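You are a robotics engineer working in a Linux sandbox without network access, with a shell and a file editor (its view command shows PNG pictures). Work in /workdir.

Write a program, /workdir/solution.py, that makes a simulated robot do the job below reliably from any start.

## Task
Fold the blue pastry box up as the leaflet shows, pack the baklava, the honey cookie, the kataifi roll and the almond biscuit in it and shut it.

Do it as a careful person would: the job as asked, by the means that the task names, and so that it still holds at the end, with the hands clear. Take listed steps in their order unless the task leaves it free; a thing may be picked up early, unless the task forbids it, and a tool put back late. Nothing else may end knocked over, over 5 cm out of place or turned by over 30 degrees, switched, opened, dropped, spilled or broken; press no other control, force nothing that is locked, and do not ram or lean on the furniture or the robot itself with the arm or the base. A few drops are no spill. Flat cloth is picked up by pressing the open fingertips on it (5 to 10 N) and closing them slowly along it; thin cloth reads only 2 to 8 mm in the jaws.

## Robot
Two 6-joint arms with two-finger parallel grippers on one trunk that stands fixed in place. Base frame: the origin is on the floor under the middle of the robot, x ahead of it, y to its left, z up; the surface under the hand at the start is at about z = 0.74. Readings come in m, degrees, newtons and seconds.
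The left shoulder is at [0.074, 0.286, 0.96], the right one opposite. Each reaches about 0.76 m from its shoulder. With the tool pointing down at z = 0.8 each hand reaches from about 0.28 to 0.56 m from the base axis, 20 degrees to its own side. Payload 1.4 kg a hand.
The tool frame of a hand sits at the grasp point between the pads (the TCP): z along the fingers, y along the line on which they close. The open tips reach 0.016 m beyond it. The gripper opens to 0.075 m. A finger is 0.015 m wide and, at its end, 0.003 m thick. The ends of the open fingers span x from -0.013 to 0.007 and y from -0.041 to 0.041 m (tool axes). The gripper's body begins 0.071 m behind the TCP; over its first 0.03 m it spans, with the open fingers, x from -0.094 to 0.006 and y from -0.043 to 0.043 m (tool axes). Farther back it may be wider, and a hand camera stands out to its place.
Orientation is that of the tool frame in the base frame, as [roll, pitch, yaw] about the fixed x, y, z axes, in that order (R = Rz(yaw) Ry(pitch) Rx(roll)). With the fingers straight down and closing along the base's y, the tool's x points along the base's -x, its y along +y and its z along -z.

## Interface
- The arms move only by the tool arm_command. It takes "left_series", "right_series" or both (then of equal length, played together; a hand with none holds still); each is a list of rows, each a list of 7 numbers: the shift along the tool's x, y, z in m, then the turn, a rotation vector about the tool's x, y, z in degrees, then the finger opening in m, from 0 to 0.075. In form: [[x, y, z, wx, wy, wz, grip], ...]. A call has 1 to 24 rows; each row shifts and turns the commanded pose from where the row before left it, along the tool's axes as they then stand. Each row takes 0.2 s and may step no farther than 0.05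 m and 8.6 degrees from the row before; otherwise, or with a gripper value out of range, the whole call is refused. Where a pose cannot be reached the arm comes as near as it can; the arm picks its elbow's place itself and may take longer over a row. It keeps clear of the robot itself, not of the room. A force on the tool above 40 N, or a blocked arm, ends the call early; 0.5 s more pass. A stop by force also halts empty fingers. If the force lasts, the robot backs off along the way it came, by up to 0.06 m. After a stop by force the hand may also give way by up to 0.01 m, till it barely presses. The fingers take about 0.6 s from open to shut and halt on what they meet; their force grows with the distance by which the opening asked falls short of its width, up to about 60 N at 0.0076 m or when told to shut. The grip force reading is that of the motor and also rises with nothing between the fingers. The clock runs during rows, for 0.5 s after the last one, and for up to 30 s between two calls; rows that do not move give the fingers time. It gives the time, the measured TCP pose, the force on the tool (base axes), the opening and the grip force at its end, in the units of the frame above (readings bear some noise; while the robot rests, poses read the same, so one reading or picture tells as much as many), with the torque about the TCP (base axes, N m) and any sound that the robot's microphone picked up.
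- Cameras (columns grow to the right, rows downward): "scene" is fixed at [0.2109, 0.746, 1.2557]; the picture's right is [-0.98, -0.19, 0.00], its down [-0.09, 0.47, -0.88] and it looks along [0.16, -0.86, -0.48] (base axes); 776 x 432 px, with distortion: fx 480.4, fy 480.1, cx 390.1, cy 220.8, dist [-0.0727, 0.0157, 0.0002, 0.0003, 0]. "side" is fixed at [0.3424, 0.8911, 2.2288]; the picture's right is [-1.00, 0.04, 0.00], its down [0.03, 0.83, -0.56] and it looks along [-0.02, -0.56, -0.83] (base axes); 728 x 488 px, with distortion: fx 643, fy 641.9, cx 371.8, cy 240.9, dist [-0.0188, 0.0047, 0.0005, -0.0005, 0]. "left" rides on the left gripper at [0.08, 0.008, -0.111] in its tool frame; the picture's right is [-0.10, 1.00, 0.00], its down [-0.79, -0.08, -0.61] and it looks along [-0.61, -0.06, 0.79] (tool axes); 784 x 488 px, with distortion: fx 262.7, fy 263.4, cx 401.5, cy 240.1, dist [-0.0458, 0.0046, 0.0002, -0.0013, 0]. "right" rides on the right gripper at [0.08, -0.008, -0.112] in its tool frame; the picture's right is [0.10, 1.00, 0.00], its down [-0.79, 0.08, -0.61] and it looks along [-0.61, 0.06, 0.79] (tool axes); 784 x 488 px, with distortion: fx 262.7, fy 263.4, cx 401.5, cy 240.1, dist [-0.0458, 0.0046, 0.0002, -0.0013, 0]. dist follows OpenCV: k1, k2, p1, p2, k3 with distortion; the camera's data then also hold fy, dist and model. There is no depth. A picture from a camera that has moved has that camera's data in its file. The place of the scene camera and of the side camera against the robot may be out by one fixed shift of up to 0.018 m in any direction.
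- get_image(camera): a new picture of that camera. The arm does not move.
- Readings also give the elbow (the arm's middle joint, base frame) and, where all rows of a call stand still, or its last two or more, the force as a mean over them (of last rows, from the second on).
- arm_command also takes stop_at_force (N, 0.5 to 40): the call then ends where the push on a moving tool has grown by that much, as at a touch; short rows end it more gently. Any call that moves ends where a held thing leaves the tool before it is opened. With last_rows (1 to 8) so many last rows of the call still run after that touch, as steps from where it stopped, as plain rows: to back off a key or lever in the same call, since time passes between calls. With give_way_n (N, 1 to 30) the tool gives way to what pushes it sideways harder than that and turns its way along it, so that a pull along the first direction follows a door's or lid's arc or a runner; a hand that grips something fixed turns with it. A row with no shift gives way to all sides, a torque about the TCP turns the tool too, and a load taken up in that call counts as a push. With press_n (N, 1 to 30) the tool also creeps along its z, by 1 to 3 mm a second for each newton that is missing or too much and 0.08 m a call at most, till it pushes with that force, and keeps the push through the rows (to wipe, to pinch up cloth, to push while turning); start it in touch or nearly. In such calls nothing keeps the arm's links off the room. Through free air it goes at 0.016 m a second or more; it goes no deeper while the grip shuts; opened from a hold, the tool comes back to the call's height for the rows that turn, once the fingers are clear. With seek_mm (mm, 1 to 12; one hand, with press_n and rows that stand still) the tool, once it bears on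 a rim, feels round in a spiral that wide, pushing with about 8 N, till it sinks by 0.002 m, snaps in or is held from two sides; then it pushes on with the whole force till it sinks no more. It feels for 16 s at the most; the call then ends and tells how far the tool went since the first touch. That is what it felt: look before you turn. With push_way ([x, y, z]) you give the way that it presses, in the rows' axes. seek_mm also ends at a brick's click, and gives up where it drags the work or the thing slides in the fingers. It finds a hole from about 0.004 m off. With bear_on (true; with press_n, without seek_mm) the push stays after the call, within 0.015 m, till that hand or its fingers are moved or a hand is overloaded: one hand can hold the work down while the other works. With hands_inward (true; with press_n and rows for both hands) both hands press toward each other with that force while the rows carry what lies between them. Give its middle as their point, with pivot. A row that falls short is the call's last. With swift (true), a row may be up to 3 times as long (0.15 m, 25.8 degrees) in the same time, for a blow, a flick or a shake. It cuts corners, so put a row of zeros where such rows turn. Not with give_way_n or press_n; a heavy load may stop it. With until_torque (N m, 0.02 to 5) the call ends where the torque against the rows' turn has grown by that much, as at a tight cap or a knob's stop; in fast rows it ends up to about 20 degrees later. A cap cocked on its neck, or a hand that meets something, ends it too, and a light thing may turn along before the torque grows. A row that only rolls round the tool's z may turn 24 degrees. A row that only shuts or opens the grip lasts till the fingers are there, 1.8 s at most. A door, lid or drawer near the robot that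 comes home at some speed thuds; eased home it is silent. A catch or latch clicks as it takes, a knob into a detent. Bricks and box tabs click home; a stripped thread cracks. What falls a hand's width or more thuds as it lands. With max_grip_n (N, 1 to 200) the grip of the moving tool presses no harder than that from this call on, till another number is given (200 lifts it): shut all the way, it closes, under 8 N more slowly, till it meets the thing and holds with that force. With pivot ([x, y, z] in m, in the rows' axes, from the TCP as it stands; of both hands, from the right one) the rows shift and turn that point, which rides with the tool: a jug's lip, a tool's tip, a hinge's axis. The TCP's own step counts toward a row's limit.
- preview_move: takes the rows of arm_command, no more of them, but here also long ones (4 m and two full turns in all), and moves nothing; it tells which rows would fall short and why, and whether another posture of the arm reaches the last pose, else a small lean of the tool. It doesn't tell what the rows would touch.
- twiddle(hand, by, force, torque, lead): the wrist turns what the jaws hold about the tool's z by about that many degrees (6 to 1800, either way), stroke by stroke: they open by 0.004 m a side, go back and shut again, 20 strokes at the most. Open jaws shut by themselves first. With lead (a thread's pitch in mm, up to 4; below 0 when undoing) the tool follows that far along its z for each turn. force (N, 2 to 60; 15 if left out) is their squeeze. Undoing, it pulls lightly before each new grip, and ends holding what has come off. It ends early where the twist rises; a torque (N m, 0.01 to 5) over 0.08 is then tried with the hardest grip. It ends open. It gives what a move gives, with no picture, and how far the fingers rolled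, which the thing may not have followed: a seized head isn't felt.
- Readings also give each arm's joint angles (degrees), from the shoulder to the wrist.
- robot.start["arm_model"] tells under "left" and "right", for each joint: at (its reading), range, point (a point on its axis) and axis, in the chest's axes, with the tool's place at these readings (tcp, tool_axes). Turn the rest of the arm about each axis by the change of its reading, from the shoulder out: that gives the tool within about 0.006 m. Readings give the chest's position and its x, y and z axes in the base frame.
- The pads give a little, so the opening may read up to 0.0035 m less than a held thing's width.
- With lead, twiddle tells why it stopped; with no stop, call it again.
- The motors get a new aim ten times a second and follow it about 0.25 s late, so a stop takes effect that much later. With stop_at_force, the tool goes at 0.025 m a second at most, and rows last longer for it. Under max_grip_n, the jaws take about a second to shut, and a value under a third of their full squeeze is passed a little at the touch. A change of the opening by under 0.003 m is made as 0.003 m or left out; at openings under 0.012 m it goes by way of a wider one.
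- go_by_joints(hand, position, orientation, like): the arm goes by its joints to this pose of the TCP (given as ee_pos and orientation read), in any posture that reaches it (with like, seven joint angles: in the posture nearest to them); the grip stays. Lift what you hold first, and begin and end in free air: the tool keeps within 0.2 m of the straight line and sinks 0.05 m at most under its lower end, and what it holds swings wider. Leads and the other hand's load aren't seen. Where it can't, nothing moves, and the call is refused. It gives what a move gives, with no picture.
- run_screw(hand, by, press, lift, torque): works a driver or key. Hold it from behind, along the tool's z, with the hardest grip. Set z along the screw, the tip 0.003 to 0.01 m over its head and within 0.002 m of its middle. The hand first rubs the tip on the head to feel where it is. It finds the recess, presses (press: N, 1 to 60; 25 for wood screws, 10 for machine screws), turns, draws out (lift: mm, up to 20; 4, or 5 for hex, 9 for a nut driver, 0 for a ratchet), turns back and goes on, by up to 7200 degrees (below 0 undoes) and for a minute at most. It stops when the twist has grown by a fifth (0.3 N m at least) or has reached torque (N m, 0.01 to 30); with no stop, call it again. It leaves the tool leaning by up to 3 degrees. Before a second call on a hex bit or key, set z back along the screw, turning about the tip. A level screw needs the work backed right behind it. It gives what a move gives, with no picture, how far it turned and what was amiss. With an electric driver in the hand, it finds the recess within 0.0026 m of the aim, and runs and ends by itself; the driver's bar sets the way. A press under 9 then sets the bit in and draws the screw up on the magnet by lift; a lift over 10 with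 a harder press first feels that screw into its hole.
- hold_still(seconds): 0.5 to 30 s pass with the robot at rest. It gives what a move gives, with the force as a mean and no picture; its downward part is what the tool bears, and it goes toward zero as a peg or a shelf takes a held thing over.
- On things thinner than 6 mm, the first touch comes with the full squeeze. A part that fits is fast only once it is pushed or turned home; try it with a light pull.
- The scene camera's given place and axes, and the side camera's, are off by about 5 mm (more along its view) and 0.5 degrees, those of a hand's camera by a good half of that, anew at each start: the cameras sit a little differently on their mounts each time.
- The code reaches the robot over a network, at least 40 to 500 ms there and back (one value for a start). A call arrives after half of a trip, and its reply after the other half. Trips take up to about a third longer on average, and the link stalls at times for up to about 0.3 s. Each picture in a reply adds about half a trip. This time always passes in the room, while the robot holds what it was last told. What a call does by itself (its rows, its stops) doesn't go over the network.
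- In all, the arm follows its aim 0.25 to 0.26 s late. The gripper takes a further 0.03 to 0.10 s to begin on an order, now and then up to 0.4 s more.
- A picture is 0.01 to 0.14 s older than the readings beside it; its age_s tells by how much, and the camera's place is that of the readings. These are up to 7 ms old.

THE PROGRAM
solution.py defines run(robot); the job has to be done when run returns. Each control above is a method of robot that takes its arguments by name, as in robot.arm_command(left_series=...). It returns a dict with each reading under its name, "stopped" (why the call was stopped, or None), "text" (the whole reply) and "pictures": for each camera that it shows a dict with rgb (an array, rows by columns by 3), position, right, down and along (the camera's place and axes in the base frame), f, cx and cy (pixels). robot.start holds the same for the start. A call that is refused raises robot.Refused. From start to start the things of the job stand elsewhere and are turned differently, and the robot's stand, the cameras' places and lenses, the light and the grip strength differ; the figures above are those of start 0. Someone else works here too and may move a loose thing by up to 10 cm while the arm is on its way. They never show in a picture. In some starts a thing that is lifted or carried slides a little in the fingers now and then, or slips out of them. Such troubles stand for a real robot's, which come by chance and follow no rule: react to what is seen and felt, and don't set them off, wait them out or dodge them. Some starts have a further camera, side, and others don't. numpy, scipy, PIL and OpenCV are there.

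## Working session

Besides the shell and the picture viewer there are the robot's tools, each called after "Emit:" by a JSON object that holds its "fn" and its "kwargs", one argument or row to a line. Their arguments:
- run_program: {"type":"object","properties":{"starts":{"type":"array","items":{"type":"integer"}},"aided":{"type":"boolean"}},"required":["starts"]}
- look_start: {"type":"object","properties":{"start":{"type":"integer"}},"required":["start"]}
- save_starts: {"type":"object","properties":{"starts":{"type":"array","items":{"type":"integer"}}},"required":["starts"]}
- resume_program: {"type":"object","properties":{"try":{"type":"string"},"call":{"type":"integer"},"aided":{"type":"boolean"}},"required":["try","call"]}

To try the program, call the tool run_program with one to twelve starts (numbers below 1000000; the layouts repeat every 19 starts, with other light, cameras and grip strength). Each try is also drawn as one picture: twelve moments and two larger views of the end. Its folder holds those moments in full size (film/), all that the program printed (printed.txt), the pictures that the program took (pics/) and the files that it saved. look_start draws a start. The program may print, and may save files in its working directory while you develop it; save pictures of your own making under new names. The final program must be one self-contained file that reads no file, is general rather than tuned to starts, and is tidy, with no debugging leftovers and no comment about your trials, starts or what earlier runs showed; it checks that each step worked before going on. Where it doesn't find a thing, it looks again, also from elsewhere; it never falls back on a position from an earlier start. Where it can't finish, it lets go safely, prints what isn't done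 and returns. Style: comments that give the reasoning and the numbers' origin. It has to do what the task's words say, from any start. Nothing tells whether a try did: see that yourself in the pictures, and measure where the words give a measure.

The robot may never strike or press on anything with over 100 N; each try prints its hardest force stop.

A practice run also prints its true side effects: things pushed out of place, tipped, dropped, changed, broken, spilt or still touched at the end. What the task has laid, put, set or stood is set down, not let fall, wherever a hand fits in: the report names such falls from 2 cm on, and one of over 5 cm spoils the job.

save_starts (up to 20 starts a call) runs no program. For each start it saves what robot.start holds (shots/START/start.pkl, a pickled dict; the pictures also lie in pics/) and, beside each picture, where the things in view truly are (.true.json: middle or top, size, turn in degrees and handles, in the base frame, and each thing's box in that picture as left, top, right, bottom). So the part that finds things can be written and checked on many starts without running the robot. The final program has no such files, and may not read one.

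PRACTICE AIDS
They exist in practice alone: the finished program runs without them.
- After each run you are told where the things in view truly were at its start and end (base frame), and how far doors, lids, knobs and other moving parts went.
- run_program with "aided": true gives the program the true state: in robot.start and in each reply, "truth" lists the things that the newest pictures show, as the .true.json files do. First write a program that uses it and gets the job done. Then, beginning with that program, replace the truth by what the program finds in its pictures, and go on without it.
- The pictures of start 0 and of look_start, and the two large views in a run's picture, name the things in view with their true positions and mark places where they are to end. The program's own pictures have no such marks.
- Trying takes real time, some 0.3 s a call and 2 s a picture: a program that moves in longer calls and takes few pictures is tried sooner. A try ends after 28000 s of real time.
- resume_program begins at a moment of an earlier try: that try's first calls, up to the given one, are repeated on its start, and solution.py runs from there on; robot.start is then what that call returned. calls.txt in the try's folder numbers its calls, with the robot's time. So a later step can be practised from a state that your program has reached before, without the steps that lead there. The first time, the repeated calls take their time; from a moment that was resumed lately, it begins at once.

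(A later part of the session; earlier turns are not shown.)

```bash
cd /workdir/dev; cat kin.py core0.py core1.py core2.py run2.py
```

```text
import numpy as np, cv2, pickle, time
from scipy.spatial.transform import Rotation as Rot
np.set_printoptions(precision=4,suppress=True,linewidth=200)
def rodr(w):
    return cv2.Rodrigues(np.asarray(w,float))[0]
def rvec(R):
    return Rot.from_matrix(R).as_rotvec()
def rot(axis,deg):
    a={'x':[1,0,0],'y':[0,1,0],'z':[0,0,1]}[axis] if isinstance(axis,str) else axis
    return rodr(np.radians(deg)*np.array(a,float)/np.linalg.norm(a))
DOWN=np.diag([-1.,1,-1])
J6=[0,1,3,4,5,6]
class Kin:
    def __init__(s,start,h):
        m=start['arm_model'][h]; c=np.array(start['chest position'])
        s.q0=np.radians(np.array(m['at'])[J6]); s.lim=np.radians(np.array(m['range'])[J6])
        s.pt=np.array(m['point'])[J6]+c; s.ax=np.array(m['axis'])[J6]; s.ax/=np.linalg.norm(s.ax,axis=1)[:,None]
        s.p0=np.array(m['tcp'])+c; u,_,v=np.linalg.svd(np.array(m['tool_axes']).T); s.R0=u@v
    def fk(s,q,full=False):
        R=np.eye(3); t=np.zeros(3); P=[];A=[]
        for i in range(6):
            P.append(R@s.pt[i]+t);A.append(R@s.ax[i])
            Ri=rodr(s.ax[i]*(q[i]-s.q0[i]))
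            t=t+R@(s.pt[i]-Ri@s.pt[i]); R=R@Ri
        p=R@s.p0+t
        if full: return p,R@s.R0,np.array(P),np.array(A)
        return p,R@s.R0
    def jac(s,q):
        p,R,P,A=s.fk(q,True)
        return p,R,np.vstack([np.cross(A,p-P).T,A.T])
    def ik(s,p,R,q,it=30):
        q=np.array(q,float)
        for _ in range(it):
            pc,Rc,J=s.jac(q); e=np.r_[p-pc,0.2*rvec(R@Rc.T)]; J[3:]*=0.2
            if np.linalg.norm(e)<2e-5: break
            dq=np.linalg.solve(J.T@J+1e-5*np.eye(6),J.T@e)
            q=q+dq*min(1,0.4/max(1e-9,abs(dq).max()))
        return q,np.linalg.norm(e)
    def margin(s,q):
        return np.degrees(np.minimum(q-s.lim[:,0],s.lim[:,1]-q))
from kin import *
HANDS=('left','right')
def tool(yaw=0,pitch=0,roll=0):
    return rot('z',yaw)@rot('y',-pitch)@rot('x',roll)@DOWN
PRIOR=np.array([0.03,0.04,0.04,0.06,0.05,0.04]+[0.012]*6+[0.003]*3+[0.005]*3+[0.001,0.001,0.001,0.004,0.004,0.004]+[0.002]*6)
FLEX=np.array([0,0.002,0.0015,0.012,0.013,0.01])
PLAY=np.array([0.003,0.0005,0.0005,0.001,0.001,0.001])
LAG=np.radians([0.22,0.7,0.45,0.45,0.38,0.36])
MOUNT={'left':(np.array([0.08,0.0076,-0.111]),np.array([[-0.0976,0.9952,0],[-0.7868,-0.0772,-0.6123],[-0.6093,-0.0598,0.7906]]).T),
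       'right':(np.array([0.08,-0.0076,-0.1119]),np.array([[0.0976,0.9952,0],[-0.7871,0.0772,-0.612],[-0.6091,0.0597,0.7908]]).T)}
class Arm:
    def __init__(s,start,h):
        s.h=h; s.kin=Kin(start,h); s.par=np.zeros(len(PRIOR)); s.dir=np.zeros(6)
    def weight(s,q):
        p,R,P,A=s.kin.fk(q,True)
        coms=np.array([(P[1]+P[2])/2,(P[2]+P[3])/2,(P[3]+P[4])/2,P[5],p+R@[-0.04,0,-0.1]]); m=np.array([1.24,0.85,0.46,0.35,0.55])*9.81
        tau=np.zeros(6)
        for j in range(1,6):
            r=m[j-1:]@(coms[j-1:]-P[j]); tau[j]=A[j,1]*r[0]-A[j,0]*r[1]
        return tau
    def true_fk(s,q,d=None):
        d=s.dir if d is None else d; x=s.par
        p,R=s.kin.fk(q+x[:6]+(FLEX+x[18:24])*s.weight(q)-(PLAY+x[24:30])*d)
        B=rodr(x[9:12]); o=s.kin.pt[0]
        return o+x[6:9]+B@(p-o),B@R
    def camera(s,p,R):
        t,M=MOUNT[s.h]
        return p+R@(t+s.par[12:15]),R@rodr(s.par[15:18])@M
    def true_ik(s,p,R,q,d=None):
        for _ in range(30):
            pc,Rc=s.true_fk(q,d); J=s.kin.jac(q)[2]; e=np.r_[p-pc,0.2*rvec(R@Rc.T)]; J[3:]*=0.2
            if np.linalg.norm(e)<5e-5: break
            dq=np.linalg.solve(J.T@J+1e-5*np.eye(6),J.T@e)
            q=q+dq*min(1,0.4/max(1e-9,abs(dq).max()))
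        return q,np.linalg.norm(e)
TIP=np.array([-0.002,0,0.016])
class Rig:
    def __init__(s,robot):
        s.r=robot; s.last=robot.start; s.log=[]; s.f=open('log.txt','w'); s.truth={}; s.n=0
        st=robot.start if 'arm_model' in robot.start else pickle.load(open('/workdir/shots/0/start.pkl','rb'))
        s.arm={h:Arm(st,h) for h in HANDS}
        for h,a in s.arm.items():
            a.cmd=s.meas(h); a.q=s.q(h); a.qd=a.q.copy(); a.grip=min(0.075,max(0,s.last[h+'_gripper_width'])); a.lead=np.zeros(6)
    def calibrated(s,par):
        for h,a in s.arm.items():
            a.par=par[h]; a.aim=a.true_fk(a.q)
    def say(s,*a): print(*a,file=s.f,flush=True)
    def meas(s,h):
        return np.array(s.last[h+'_ee_pos']),Rot.from_euler('xyz',s.last[h+'_orientation'],degrees=True).as_matrix()
    def q(s,h):
        q=np.radians(np.array(s.last[h+'_joint angles'])[J6]); p,R,J=s.arm[h].kin.jac(q)
        return q+np.linalg.solve(J[:3].T@J[:3]/1e-4**2+np.eye(6)/6e-4**2,J[:3].T@(np.array(s.last[h+'_ee_pos'])-p)/1e-4**2)
    def pose(s,h): return s.arm[h].true_fk(s.arm[h].q)
    def line(s,h,p,R=None,g=None,at=TIP,step=0.03,turn=6,n=None,start=None):
        a=s.arm[h]; p0,R0,g0=start or (*a.aim,a.grip); R=R0 if R is None else R; g=g0 if g is None else g
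        at=np.array(at); a0=p0+R0@at; p=np.array(p,float); rv=rvec(R@R0.T)
        n=n or max(1,int(np.ceil(max(np.linalg.norm(p-a0)/step,np.linalg.norm(p-R@at-p0)/step,np.degrees(np.linalg.norm(rv))/turn))))
        out=[]
        for t in np.arange(1,n+1)/n:
            Rt=rodr(rv*t)@R0; out.append((a0+(p-a0)*t-Rt@at,Rt,g0+(g-g0)*t))
        return out
    def play(s,paths,comp=1.0,tag='',**kw):
        n=max(len(p) for p in paths.values()); rows={}
        for h,path in paths.items():
            a=s.arm[h]; rows[h]=[]; qd=a.qd; qs=[]
            for p,R,g in path:
                qd,e=a.true_ik(p,R,qd)
                if e>1e-3 or a.kin.margin(qd).min()<1.2:
                    s.say('UNREACHABLE',tag,h,p,np.degrees(qd),e); raise RuntimeError('unreachable '+tag)
                qs.append(qd)
            for (p,R,g),qd in zip(path,qs):
                a.lead=np.clip(a.lead+8*(qd-a.qd),-LAG,LAG); a.qd=qd
                pc,Rc=a.kin.fk(qd+a.lead*comp); p0,R0=a.cmd
                rows[h].append([*map(float,R0.T@(pc-p0)),*map(float,np.degrees(rvec(R0.T@Rc))),float(np.clip(g,0,0.075))]); a.cmd=(pc,Rc)
            a.aim=path[-1][:2]; a.grip=path[-1][2]
            rows[h]+=[[0]*6+[rows[h][-1][6]]]*(n-len(path))
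        for i in range(0,n,24):
            s.got(s.r.arm_command(**{h+'_series':r[i:i+24] for h,r in rows.items()},**kw))
            if s.last['stopped'] or 'out of reach' in s.last['text']:
                s.say('STOP',s.last['stopped'],[l for l in s.last['text'].split('\n') if 'reach' in l]); break
        for h in paths: s.show(h,tag)
    def got(s,r):
        s.last=r; s.n+=1
        s.log.append(('move','',{k:v for k,v in r.items() if k not in('pictures',)},{h:(a.cmd,a.qd,a.lead) for h,a in s.arm.items()}))
        for h,a in s.arm.items():
            q=s.q(h); a.dir=np.clip(a.dir+(q-a.q)/0.004,-1,1); a.q=q
    def go(s,h,p,R=None,g=None,at=TIP,step=0.03,turn=6,n=None,tag='',**kw):
        s.play({h:s.line(h,p,R,g,at,step,turn,n)},tag=tag,**kw)
    def show(s,h,tag=''):
        p,R=s.pose(h); pc,Rc=s.arm[h].aim; b,Rb=getattr(s,'box',(np.zeros(3),np.eye(3)))
        snd=[l for l in s.last['text'].split('\n') if 'sound' in l or 'heard' in l or 'click' in l]
        s.say(s.n,tag,h[0],'tip',np.round(Rb.T@(p+R@TIP-b)*1e3,1),'err',np.round(Rb.T@(p+R@TIP-pc-Rc@TIP)*1e3,1),'F',np.round(Rb.T@s.last[h+'_contact_force']).astype(int),'w',s.last[h+'_gripper_width'],s.angles(),*snd)
    def angles(s,r=None):
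        r=r or s.last; out=''
        for t in r.get('truth') or []:
            s.truth[t['name']]=t
            if 'now' in t and abs(t['now'])>0.5 and 'blue' in t['name']: out+=' %s=%.0f'%(''.join(w[0] for w in t['name'].split()[3:]),t['now'])
            if t['name']=='blue pastry box': out+=' box(%.3f %.3f %.3f y%.0f t%.0f)'%(*t['centre'],t['yaw'],t['tilt'])
        return out
    def snap(s,*cams,tag=''):
        for c in cams:
            r=s.r.get_image(camera=c); s.n+=1
            s.log.append((tag,c,r,s.last,{h:(s.pose(h),a.camera(*s.pose(h)),a.q,a.dir) for h,a in s.arm.items()}))
            s.say(s.n,'snap',c,tag,s.angles(r))
        return r
    def save(s): pickle.dump(s.log,open('log.pkl','wb'))
    def B(s,u,v,z): return s.box[0]+s.box[1]@np.array([u,v,z])
    def T(s,yaw=0,pitch=0,roll=0): return s.box[1]@rot('z',90)@tool(yaw,pitch,roll)
from core0 import *
STIFF=np.array([80,80,80,10,10,10.])
def tip_point(R):
    """lowest point of the finger's end (rounded corners) in the tool's x-z plane"""
    dn=R.T@[0,0,-1.]; e=np.array([dn[0],0,dn[2]]); e/=np.linalg.norm(e)
    return np.array([0.0015+np.clip(e[0]*0.02,-0.003,0.003),0,0.014])+0.002*e
class Stop(RuntimeError): pass
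class W:
    """waypoint: finger point p, orientation R, opening g, finger sg (-1,0,1), force F exerted there"""
    def __init__(s,p,R,g,sg=0,F=(0,0,0),off=None):
        s.p=np.array(p,float); s.R=R; s.g=g; s.sg=sg; s.F=np.array(F,float); s.off=None if off is None else np.array(off,float)
    def at(s): return (tip_point(s.R) if s.off is None else s.off)+[0,s.sg*s.g/2,0]
    def tcp(s): return s.p-s.R@s.at()
    def but(s,**k):
        return W(**{**dict(p=s.p,R=s.R,g=s.g,sg=s.sg,F=s.F,off=s.off),**{a:b for a,b in k.items() if b is not None}})
    def seen_as(s,o):
        w=s.but(sg=o.sg); w.off=o.off; w.p=s.tcp()+s.R@w.at(); return w
def between(a,b,step=0.03,turn=6,n=None,df=4):
    a=a.seen_as(b); rv=rvec(b.R@a.R.T)
    n=n or max(1,int(np.ceil(max(np.linalg.norm(b.p-a.p)/step,np.linalg.norm(b.tcp()-a.tcp())/step,np.degrees(np.linalg.norm(rv))/turn,np.linalg.norm(b.F-a.F)/df)-1e-6)))
    return [b.but(p=a.p+(b.p-a.p)*t,R=rodr(rv*t)@a.R,g=a.g+(b.g-a.g)*t,F=a.F+(b.F-a.F)*t) for t in np.arange(1,n+1)/n]
class Rig1(Rig):
    def calibrated(s,par):
        for h,a in s.arm.items():
            a.par=par[h]; a.w=W(*a.true_fk(a.q),a.grip,off=(0,0,0))
    def path(s,h,ws,**k):
        out=[]; w=s.arm[h].w
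        for x in ws: out+=between(w,x,**k); w=x
        return out
    def play(s,paths,comp=1.0,tag='',**kw):
        n=max(len(p) for p in paths.values()); rows={}; qs={}
        for h,path in paths.items():
            a=s.arm[h]; qd=a.qd; qs[h]=[]
            for w in path:
                qd,e=a.true_ik(w.tcp(),w.R,qd)
                if e>1e-3 or a.kin.margin(qd).min()<1.2:
                    s.say('UNREACHABLE',tag,h,w.p,np.degrees(qd),e); raise RuntimeError('unreachable '+tag)
                qs[h].append(qd)
        cmds={}
        for h,path in paths.items():
            a=s.arm[h]; cmds[h]=[(*a.cmd,a.w.g)]
            for w,qd in zip(path,qs[h]):
                a.lead=np.clip(a.lead+8*(qd-a.qd),-LAG,LAG); a.qd=qd
                J=a.kin.jac(qd)[2]; tau=J.T@np.r_[w.F,np.cross(w.R@w.at(),w.F)]
                cmds[h].append((*a.kin.fk(qd+a.lead*comp+tau*(1/STIFF+FLEX)),w.g))
            a.w=path[-1]; a.cmd=cmds[h][-1][:2]; cmds[h]+=[cmds[h][-1]]*(n-len(path)); rows[h]=[]
        for i in range(n):
            st={h:(c[i][1].T@(c[i+1][0]-c[i][0]),rvec(c[i][1].T@c[i+1][1])) for h,c in cmds.items()}
            m=int(max(max(np.linalg.norm(dp)/0.049,np.linalg.norm(rv)/np.radians(8.5)) for dp,rv in st.values()))+1
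            for h,(dp,rv) in st.items():
                g0,g1=cmds[h][i][2],cmds[h][i+1][2]
                rows[h]+=[[*map(float,rodr(-rv*j/m)@dp/m),*map(float,np.degrees(rv/m)),float(np.clip(g0+(g1-g0)*(j+1)/m,0,0.075))] for j in range(m)]
        n=len(rows[h])
        for i in range(0,n,24):
            s.got(s.r.arm_command(**{h+'_series':r[i:i+24] for h,r in rows.items()},**kw))
            if s.last['stopped'] or 'out of reach' in s.last['text']:
                s.say('STOP',s.last['stopped'],[l for l in s.last['text'].split('\n') if 'reach' in l])
                if not s.last['stopped']: raise RuntimeError('stopped '+tag)
                for h in paths:
                    a=s.arm[h]; a.cmd=s.meas(h); a.qd=a.q.copy(); a.lead*=0; a.w=W(*a.true_fk(a.q),min(0.075,max(0,s.last[h+'_gripper_width'])),off=(0,0,0))
                raise Stop(tag)
        for h in paths: s.show(h,tag)
    def go(s,h,p=None,R=None,g=None,sg=None,F=None,off=None,tag='',step=0.03,turn=6,n=None,**kw):
        w=s.arm[h].w; w=w.seen_as(W(w.p,w.R,w.g,w.sg if sg is None else sg,off=off))
        s.play({h:s.path(h,[w.but(p=p,R=R,g=g,F=None if F is None else s.box[1]@np.array(F,float))],step=step,turn=turn,n=n)},tag=tag,**kw)
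    def run(s,h,ws,tag='',step=0.03,turn=6,**kw): s.play({h:s.path(h,ws,step=step,turn=turn)},tag=tag,**kw)
    def show(s,h,tag=''):
        p,R=s.pose(h); w=s.arm[h].w; b,Rb=s.box; x=p+R@w.at()
        snd=[l for l in s.last['text'].split('\n') if 'sound' in l or 'heard' in l or 'click' in l]
        s.say(s.n,tag,h[0],np.round(Rb.T@(x-b)*1e3).astype(int),'e',np.round(Rb.T@(x-w.p)*1e3).astype(int),'F',np.round(Rb.T@s.last[h+'_contact_force']).astype(int),'w%.0f'%(s.last[h+'_gripper_width']*1e3),s.angles(),*snd)
    def W(s,uvz,ypr,g,sg=0,F=(0,0,0),off=None): return W(s.B(*uvz),s.T(*ypr),g,sg,s.box[1]@np.array(F,float),off)
    def angles(s,r=None):
        r=r or s.last; out=''
        for t in r.get('truth') or []:
            s.truth[t['name']]=t
            if t['name'].endswith('left back ear') and not any(x['name'].endswith('back wall') for x in r['truth']):
                e=s.box[1].T@(np.array(t['centre'])-s.box[0]); out+=' ~bw=%.0f'%np.degrees(np.arctan2(e[2]-0.0008,e[1]-0.0535))
            if 'now' in t and abs(t['now'])>1.5 and 'blue' in t['name']: out+=' %s=%.0f'%(''.join(w[0] for w in t['name'].split()[3:]),t['now'])
            if t['name']=='blue pastry box':
                k=(*t['centre'],t['yaw'],t['tilt'])
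                if k!=getattr(s,'lastbox',0): out+=' box(%.3f %.3f %.3f y%.0f t%.0f)'%k
                s.lastbox=k
        return out
from core1 import *
import os,glob
SIDE={1:'right',-1:'left'}
MIR=np.diag([-1.,1,1]); FLIP=np.diag([1.,-1,1])
def T0(yaw=0,pitch=0,roll=0): return rot('z',90)@tool(yaw,pitch,roll)
def cs(a): return np.cos(np.radians(a)),np.sin(np.radians(a))
def steps(a,b,d): return np.linspace(a,b,int(abs(b-a)/d+0.999)+1)[1:]
DRY=False
class Rig2(Rig1):
    ang={}
    def way(s,side,uvz,ypr,g=0,sg=0,F=(0,0,0),off=None,n=1,ang=None):
        R=T0(*ypr) if len(np.shape(ypr))==1 else ypr; p=np.array(uvz,float); F=np.array(F,float)
        if side<0: R=MIR@R@FLIP; p=MIR@p; F=MIR@F; sg=-sg
        w=W(s.B(*p),s.box[1]@R,g,sg,s.box[1]@F,off); w.n=n; w.ang=ang; return w
    def path(s,h,ws,step=0.045,turn=8):
        out=[]; w=s.arm[h].w
        for x in ws:
            seg=between(w,x,step,turn)
            if len(seg)<getattr(x,'n',1): seg=between(w,x,n=x.n)
            seg[-1].ang=getattr(x,'ang',None); out+=seg; w=x
        return out
    def move(s,*a,tag='',**kw):
        s.play({SIDE[k]:s.path(SIDE[k],ws) for k,ws in zip(a[::2],a[1::2])},tag=tag,**kw)
    def wait(s,t): s.got(s.r.hold_still(seconds=t))
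    def here(s,side,d=(0,0,0),F=(0,0,0),g=None,n=1):
        w=s.arm[SIDE[side]].w; m=MIR if side<0 else np.eye(3)
        w=w.but(p=w.p+s.box[1]@m@np.array(d,float),F=s.box[1]@m@np.array(F,float),g=g); w.n=n; return w
    def keep(s,name):
        s.say('KEEP',name,s.n)
        pickle.dump(({k:v for k,v in s.__dict__.items() if k not in('r','f','log','last','arm')},{h:{k:v for k,v in a.__dict__.items() if k not in('kin','w')}|{'w':a.w.__dict__} for h,a in s.arm.items()}),open('ck_%s.pkl'%name,'wb'))
    def restore(s,run,name):
        if DRY: print('resume',run,'call',pickle.load(open(glob.glob('/workdir/runs/%s*'%run)[0]+'/ck_%s.pkl'%name,'rb'))[0]['n'])
        D,A=pickle.load(open(glob.glob('/workdir/runs/%s*'%run)[0]+'/ck_%s.pkl'%name,'rb')); s.__dict__.update(D)
        for h,a in A.items():
            w=W.__new__(W); w.__dict__.update(a.pop('w')); s.arm[h].__dict__.update(a); s.arm[h].w=w
def where(d,cam='side'):
    r=d.snap(cam); t=[t for t in r['truth'] if t['name']=='blue pastry box'][0]; a=np.radians(t['yaw']); num=den=0
    for x in r['truth']:
        if 'axis' in x and x['name'].endswith(('outer wall','front wall','back wall')) and 'blue' in x['name']:
            k=x['name'][16:]; r0=np.array({'left outer wall':(-0.1005,0),'right outer wall':(0.1005,0),'front wall':(0,-0.0535),'back wall':(0,0.0535)}[k])
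            r0=rot('z',t['yaw'])[:2,:2]@r0; e=np.array(x['pivot'][:2])-t['centre'][:2]-r0; num+=r0[0]*e[1]-r0[1]*e[0]; den+=r0@r0
    d.box=(np.r_[t['centre'][:2],0.74],rot('z',np.degrees(a+num/(den+0.01))))
def run(robot):
    d=Rig2(robot); d.calibrated(pickle.load(open('/workdir/dev/par18.pkl','rb')))
    d.box=(np.array([0.408,-0.043,0.74]),rot('z',-97)); d.ang={}
    try: body(d)
    except RuntimeError as e: print(e)
    finally: d.save()
```

```bash
cd /workdir/dev; cat prim.py e23.py mk2.sh; cat geo.py
```

```text
def hold(d,k,u,v,N=13,ypr=(90,40,0),g=0,top=0.03):
    H=lambda z,F=0,n=1: d.way(k,(u,v,z),ypr,g,0,(0,0,-F),n=n)
    return [H(top),H(0.010),H(0.002,n=2),H(0.002,N)]
def unhold(d,k,up=0.03): return [d.here(k),d.here(k,(0,0,up))]
class Flap:
    """a flap seen along its hinge: o the hinge point, out the flat flap's direction, yaw the hand's, sg the outer finger"""
    def __init__(s,d,k,o,out,length,g=0.04):
        s.d,s.k,s.o,s.out,s.L,s.g=d,k,np.array([*o,0.0008]),np.array([*out,0.]),length,g
        s.yaw,s.sg=(0,-1) if out[0] else (90,1)
    def at(s,a,r,roll,pitch=5,fr=0,fn=0,g=None,n=1,dz=0,ang=None):
        c,sn=cs(a); e=s.out*c+[0,0,sn]
        return s.d.way(s.k,s.o+r*e+[0,0,dz],(s.yaw,pitch,-s.sg*roll),s.g if g is None else g,s.sg,-fr*e-[0,0,fn],n=n,ang=ang)
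    def plant(s,pitch=5):
        P=lambda z,fn=0,n=1: s.at(0,s.L+0.003,5,pitch,0,fn,n=n,dz=z-0.0008)
        return [P(0.025),P(0.007),P(0,n=2),P(0,4)]
    def pick(s,pitch=5,push=6,bite=5):
        r=s.L-0.002; P=lambda a,fr,fn=0,n=1: s.at(a,r,5,pitch,fr,fn,n=n,dz=-0.0008)
        return [P(0,push,3,4),P(0,bite,1.5),P(0,bite),P(6,bite),P(16,bite),P(26,bite),P(34,bite),P(38,1)]
    def under(s,pitch=5,roll=30,top=50):
        L=s.L
        return [s.at(36,L+0.008,8,pitch),s.at(20,L+0.013,20,pitch),s.at(3,L+0.01,roll,pitch),s.at(2,L+0.002,roll,pitch),s.at(3,L-0.005,roll,pitch)]+[s.at(a,L-0.009,roll,pitch,1) for a in steps(-2,top,11)]
def ear_way(d,k,sv,th,ph,pitch,g,a=0.030,b=0.022,sg=-1,F=(0,0,0),n=1):
    c,s=cs(th); nn=np.array([0,sv*c,s]); m=np.array([0,-sv*s,c]); c,s=cs(ph); e=np.array([c,0,0])+s*m; o=np.array([s,0,0])-c*m
    c,s=cs(th-sv*pitch); z=-e*c-nn*s; R=np.array([np.cross(-o,z),-o,z]).T
    pre=('r' if k>0 else 'l')+('be' if sv>0 else 'fe')
    return d.way(k,np.array([0.0983,sv*0.0535,0.0008])+b*nn+a*e+0.0008*o*(-sg),R,g,sg,F,off=(-0.002,0,0.007),n=n,ang={'bw' if sv>0 else 'fw':th,pre:ph})
def back_wall_0(d):
    f=Flap(d,1,(0.0983,0.078),(1,0),0.049)
    d.move(-1,[d.way(-1,(0.12,0.0,0.12),(90,40,0))]+hold(d,-1,0.05,-0.002),1,[d.way(1,(0.16,0.073,0.1),(0,5,5),0.04,-1)]+f.plant(),tag='plant')
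    d.move(1,f.pick()+f.under(top=58),tag='under')
def back_wall_1(d,t0=0,t1=50,rest=24,G=0.0006,b=0.028,a=0.026,p0=-6,ph=60):
    def E(th,ph=ph,g=G,n=1,**k): return ear_way(d,1,1,th,ph,p0+th-t0,g,**{'a':a,'b':b}|k,n=n)
    d.move(1,[E(t0,g=0.04),E(t0,g=0.012,n=3),E(t0,n=2)],tag='pinch')
    d.move(1,[E(th) for th in steps(t0,t1,8)],tag='raise'); d.snap('scene'); d.wait(2)
    d.move(1,[E(th) for th in steps(t1,rest,8)]+[E(rest,45,0.04,n=3)],tag='ease'); d.ang.update(bw=rest,rbe=30)
def front_wall(d):
    f=Flap(d,1,(0.028,-0.0535),(0,-1),0.0496,0.035)
    d.move(-1,unhold(d,-1)+hold(d,-1,0.036,0.044,15,(90,40,0)),1,[d.way(1,(0.16,-0.08,0.10),(45,20,10),0.035,1),d.way(1,(0.07,-0.11,0.05),(90,12,-5),0.035,1)]+f.plant(8),tag='plant')
    d.move(1,f.pick(8,5.5,4.5),-1,[d.here(-1,F=(0,-3,-15),n=4)],tag='pick'); d.snap('scene')
    f.o[0]=0.082
    w=f.under(25,28,top=50); d.move(-1,unhold(d,-1,0.015)+hold(d,-1,0.05,0.025,13,top=0.015),1,w[:3],tag='hold')
    d.move(1,w[3:],tag='under'); d.snap('scene')
    A=lambda a,r=0.038,F=0,**k: f.at(a,r,np.interp(a,[90,170],[28,18]),33,ang={'fw':a},**k)
    def P(a,F):
        w=A(a); c,s=cs(a); w.F=d.box[1]@np.array([0,s,c])*F; return w
    d.move(1,[P(a,a/45) for a in steps(50,172,10)],tag='over'); d.snap('scene'); d.wait(4)
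    d.move(1,[P(a,max(0,a-100)/30) for a in steps(172,95,15)]+[A(90,0.065)],tag='back'); d.snap('scene')
def body(d):
    d.restore('043','h')
    for g,pitch,roll,push,b0,b1,da,ff in((0.035,5,4,4,1.5,2,1.5,0),(0.035,5,4,4.5,3,3,1.5,0),(0.035,5,7,4,2,2,1.5,0),(0.035,5,4,4,2.2,2.2,3,0),(0,3,0,4,2,2,1.5,0),(0.035,0,10,4,2,2,1.5,0)):
        where(d); f=Flap(d,1,(0.028,-0.0535),(0,-1),0.0496+(0.003 if g==0 else 0),g)
        P=lambda a,r,fr=0,fn=0,n=1,dz=0: f.at(a,r,roll,pitch,fr,fn,n=n,dz=dz-0.0008)
        d.say('---',g,pitch,roll,push,b0,b1,da,ff); L=f.L
        d.move(1,[P(0,L+0.003,dz=0.02),P(0,L+0.003,dz=0.007),P(0,L+0.003,n=2),P(0,L+0.003,0,3),P(0,L-0.002,push,2.5,4)],tag='push')
        d.move(1,[P(0,L-0.002,b0,1),P(0,L-0.002,b0,0)]+[P(a,L-0.002,b0) for a in steps(0,12,da)],tag='lift')
        d.move(1,[P(a,L-0.002,b1) for a in steps(12,24,da*1.5)],tag='lift')
        d.move(1,[P(a,L-0.002,b1) for a in steps(24,38,da*1.5)],tag='lift')
        d.move(1,[P(36,L+0.01,0)],tag='off')
        if DRY or d.truth['blue pastry box front wall']['now']>2:
            d.move(1,[P(0,L,dz=0.04),P(0,L-0.006,dz=0.03),P(0,L-0.006,dz=0.008),P(0,L-0.006,0,3,2,dz=0.002),P(0,L-0.006,0,3,5,dz=0.002),P(0,L,dz=0.02)],tag='flat')
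#!/bin/bash
cd /workdir/dev; cat kin.py core0.py core1.py core2.py run2.py prim.py "$@" | grep -v -E '^from (kin|core0|core1|core2|vis0|vis1|model|rig|geo) import' > ../solution.py; python3 -m py_compile ../solution.py
from core1 import *
from scipy.spatial import ConvexHull
class Cvx:
    def __init__(s,V,name,d=0.004):
        V=np.array(V,float); h=ConvexHull(V); s.V=V; s.name=name; s.tri=h.simplices; s.eq=h.equations
        E=np.unique(np.round(h.equations,6),axis=0); s.N=E[:,:3]; s.D=E[:,3]; P=[V]
        for t in h.simplices:
            for i in range(3):
                a,b=V[t[i]],V[t[(i+1)%3]]; n=int(np.linalg.norm(b-a)/d)
                if n>1: P.append(a+(b-a)*(np.arange(1,n)/n)[:,None])
        P=np.vstack(P); s.P=P[np.unique(np.round(P/d*2),axis=0,return_index=True)[1]]; s.c=V.mean(0); s.r=np.linalg.norm(V-s.c,axis=1).max()
    def sd(s,P): return (P@s.N.T+s.D).max(1)
def cbox(a,b): return [[x,y,z] for x in(a[0],b[0]) for y in (a[1],b[1]) for z in (a[2],b[2])]
def ccyl(a,b,r,n=10):
    a=np.array(a,float);b=np.array(b,float);d=(b-a)/np.linalg.norm(b-a);u=np.cross(d,[0.3,0.9,0.1]);u/=np.linalg.norm(u);v=np.cross(d,u)
    return [c+r*(np.cos(t)*u+np.sin(t)*v) for c in(a,b) for t in np.arange(n)*2*np.pi/n]
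SEC=[(0.016,-0.003,0.006,0.0028),(0.0,-0.018,0.007,0.005),(-0.02,-0.037,0.008,0.009),(-0.04,-0.06,0.008,0.018),(-0.053,-0.093,0.008,0.024),(-0.068,-0.093,0.008,0.024)]
FING={sg:[Cvx([[x,sg*y,z] for z,x0,x1,t in SEC[i:i+2] for x in(x0,x1) for y in(0,t)],'finger%d_%d'%(sg,i),0.002 if i<2 else 0.004) for i in range(5)] for sg in(-1,1)}
BODY=[Cvx(cbox((-0.093,-0.046,-0.089),(0.008,0.046,-0.062)),'body',0.006),Cvx(ccyl((-0.044,0,-0.089),(-0.044,0,-0.215),0.031),'motor',0.01),Cvx(cbox((-0.096,-0.015,-0.11),(-0.07,0.015,-0.089)),'lump',0.008),
      Cvx(cbox((-0.015,-0.012,-0.13),(0.08,0.012,-0.119)),'stalk',0.008),Cvx(cbox((0.07,-0.022,-0.14),(0.107,0.022,-0.103)),'cam',0.006)]
def hand(p,R,g):
    return [(c,p+R@[0,sg*g/2,0],R) for sg in(-1,1) for c in FING[sg]]+[(c,p,R) for c in BODY]
def handw(w): return hand(w.tcp(),w.R,w.g)
def armgeo(a,q):
    p,R,P,A=a.kin.fk(q,True); pt,Rt=a.true_fk(q); P=P+(pt-p); I=np.eye(3); z=np.zeros(3)
    w=pt+Rt@[-0.044,0,-0.19]
    return [(Cvx(ccyl(P[1],P[2],0.04,6),'upper',0.02),z,I),(Cvx(ccyl(P[2],P[3],0.04,6),'fore',0.02),z,I),(Cvx(ccyl(P[3],P[4],0.036,6),'l4',0.02),z,I),(Cvx(ccyl(P[4],w,0.036,6),'l5',0.02),z,I)]
def dist(A,B):
    best=(0.05,'','')
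    for a,pa,Ra in A:
        for b,pb,Rb in B:
            if np.linalg.norm(pa+Ra@a.c-pb-Rb@b.c)-a.r-b.r>best[0]: continue
            d=min(b.sd((pa+a.P@Ra.T-pb)@Rb).min(),a.sd((pb+b.P@Rb.T-pa)@Ra).min())
            if d<best[0]: best=(d,a.name,b.name)
    return best
def low(A,skip='finger'): return min(((p+c.V@R.T)[:,2].min(),c.name) for c,p,R in A if not (skip and c.name.startswith(skip)))
# panels: name -> parent, hinge point, axis, polygon (flat coordinates)
def mk_panels():
    P={'floor':(None,(0,0),(1,0),[(-.1005,-.0535),(.1005,-.0535),(.1005,.0535),(-.1005,.0535)]),
       'fw':('floor',(0,-.0535),(-1,0),[(-.0983,-.0535),(.0983,-.0535),(.0983,-.1031),(-.0983,-.1031)]),
       'bw':('floor',(0,.0535),(1,0),[(-.0983,.0535),(.0983,.0535),(.0983,.1034),(-.0983,.1034)]),
       'l':('bw',(0,.1034),(1,0),[(-.0925,.1034),(.0925,.1034),(.0925,.2079),(-.0925,.2079)]),
       'tf':('l',(0,.2079),(1,0),[(s*u,v) for s in(1,-1) for u,v in[(.088,.2079),(.0876,.2348),(.082,.2458),(.0709,.2522)]])}
    for n,s in(('r',1),('l',-1)):
        m=lambda L:[(s*u,v) for u,v in L]; ax=(0,-s)
        P[n+'ow']=('floor',(s*.1005,0),ax,m([(.1005,-.054),(.1508,-.054),(.1508,.054),(.1005,.054)]))
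        P[n+'wt']=(n+'ow',(s*.1508,0),ax,m([(.1508,-.052),(.1556,-.052),(.1556,.052),(.1508,.052)]))
        P[n+'iw']=(n+'wt',(s*.1556,0),ax,m([(.1556,-.0513),(.2041,-.048),(.2041,.048),(.1556,.0513)]))
        ear=[(.0983,.0555),(.1473,.058),(.1473,.086),(.1223,.1002),(.0983,.1016)]
        P[n+'fe']=('fw',(s*.0983,0),ax,m([(u,-v) for u,v in ear])); P[n+'be']=('bw',(s*.0983,0),ax,m(ear))
        P[n+'lw']=('l',(s*.0925,0),ax,m([(.0925,.1055),(.1008,.1073),(.1115,.1148),(.1212,.1268),(.1339,.1509),(.1337,.1888),(.0925,.2034)]))
    return P
PAN=mk_panels(); PC={k:Cvx([[u,v,z] for u,v in x[3] for z in(-0.0008,0.0008)],k) for k,x in PAN.items()}
def panel_frames(ang,box):
    F={}
    for k,(par,o,ax,_) in PAN.items():
        if par is None: F[k]=(box[0]+[0,0,0.0008],box[1]); continue
        p,R=F[par]; o=np.r_[o,0]; Rl=rodr(np.radians(ang.get(k,0))*np.r_[ax,0.]); F[k]=(p+R@(o-Rl@o),R@Rl)
    return F
def boxgeo(ang,box,only=None): return [(PC[k],p,R) for k,(p,R) in panel_frames(ang,box).items() if only is None or k in only]
def render(items,eye,at,size=(500,420),span=0.5):
    eye=np.array(eye,float); z=-eye/np.linalg.norm(eye); x=np.cross(z,[1e-3,0,1]); x/=np.linalg.norm(x); y=np.cross(z,x); C=np.array([x,y,z]); sc=size[0]/span
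    im=np.full((size[1],size[0],3),255,np.uint8); Z=np.full((size[1],size[0]),9.); XX,YY=np.meshgrid(np.arange(size[0]),np.arange(size[1]))
    for col,A in items:
        for c,p,R in A:
            V=(p+c.V@R.T-at)@C.T*sc+[size[0]/2,size[1]/2,0]
            for t,e in zip(c.tri,c.eq):
                n=C@R@e[:3]
                if n[2]>-1e-3: continue
                m=np.zeros(im.shape[:2],np.uint8); cv2.fillConvexPoly(m,np.round(V[t,:2]).astype(np.int32),1); j,i=np.nonzero(m)
                d=np.clip(V[t[0],2]-((i-V[t[0],0])*n[0]+(j-V[t[0],1])*n[1])/n[2],V[t,2].min(),V[t,2].max())/sc; k=d<Z[j,i]
                Z[j[k],i[k]]=d[k]; im[j[k],i[k]]=np.array(col)*(0.45+0.55*abs(n@[0.35,0.55,0.76]))
    return im
if __name__=='__main__':
    box=(np.array([0.408,-0.043,0.74]),rot('z',-97)); B=lambda *x:box[0]+box[1]@x; T=lambda *x:box[1]@rot('z',90)@tool(*x)
    for ul,pl,ur,pr in((-0.025,40,0.028,30),(-0.05,40,0.028,30),(-0.04,42,0.028,40),(-0.06,40,0.028,30)):
        L=handw(W(B(ul,0.02,0.005),T(-90,pl),0.055)); 
        print(ul,pl,ur,pr,[dist(L,handw(W(B(ur,v,z),T(90,pr,r),0.075,1))) for v,z,r in((-0.108,0.003,-4),(-0.05,0.04,0),(-0.016,0.004,0))],low(L))
    Rr=handw(W(B(0.028,-0.108,0.003),T(90,30,-4),0.075,1))
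    it=[((255,160,90),boxgeo({'fw':30,'riw':50,'l':30,'rlw':60,'lfe':60},box)),((90,200,90),L),((120,120,230),Rr)]
    cv2.imwrite('../v/a.png',np.hstack([render(it,e,B(0,0,0.05)) for e in((-1,0.3,0.6),(0,-1,0.4),(0,0,1))]))
```

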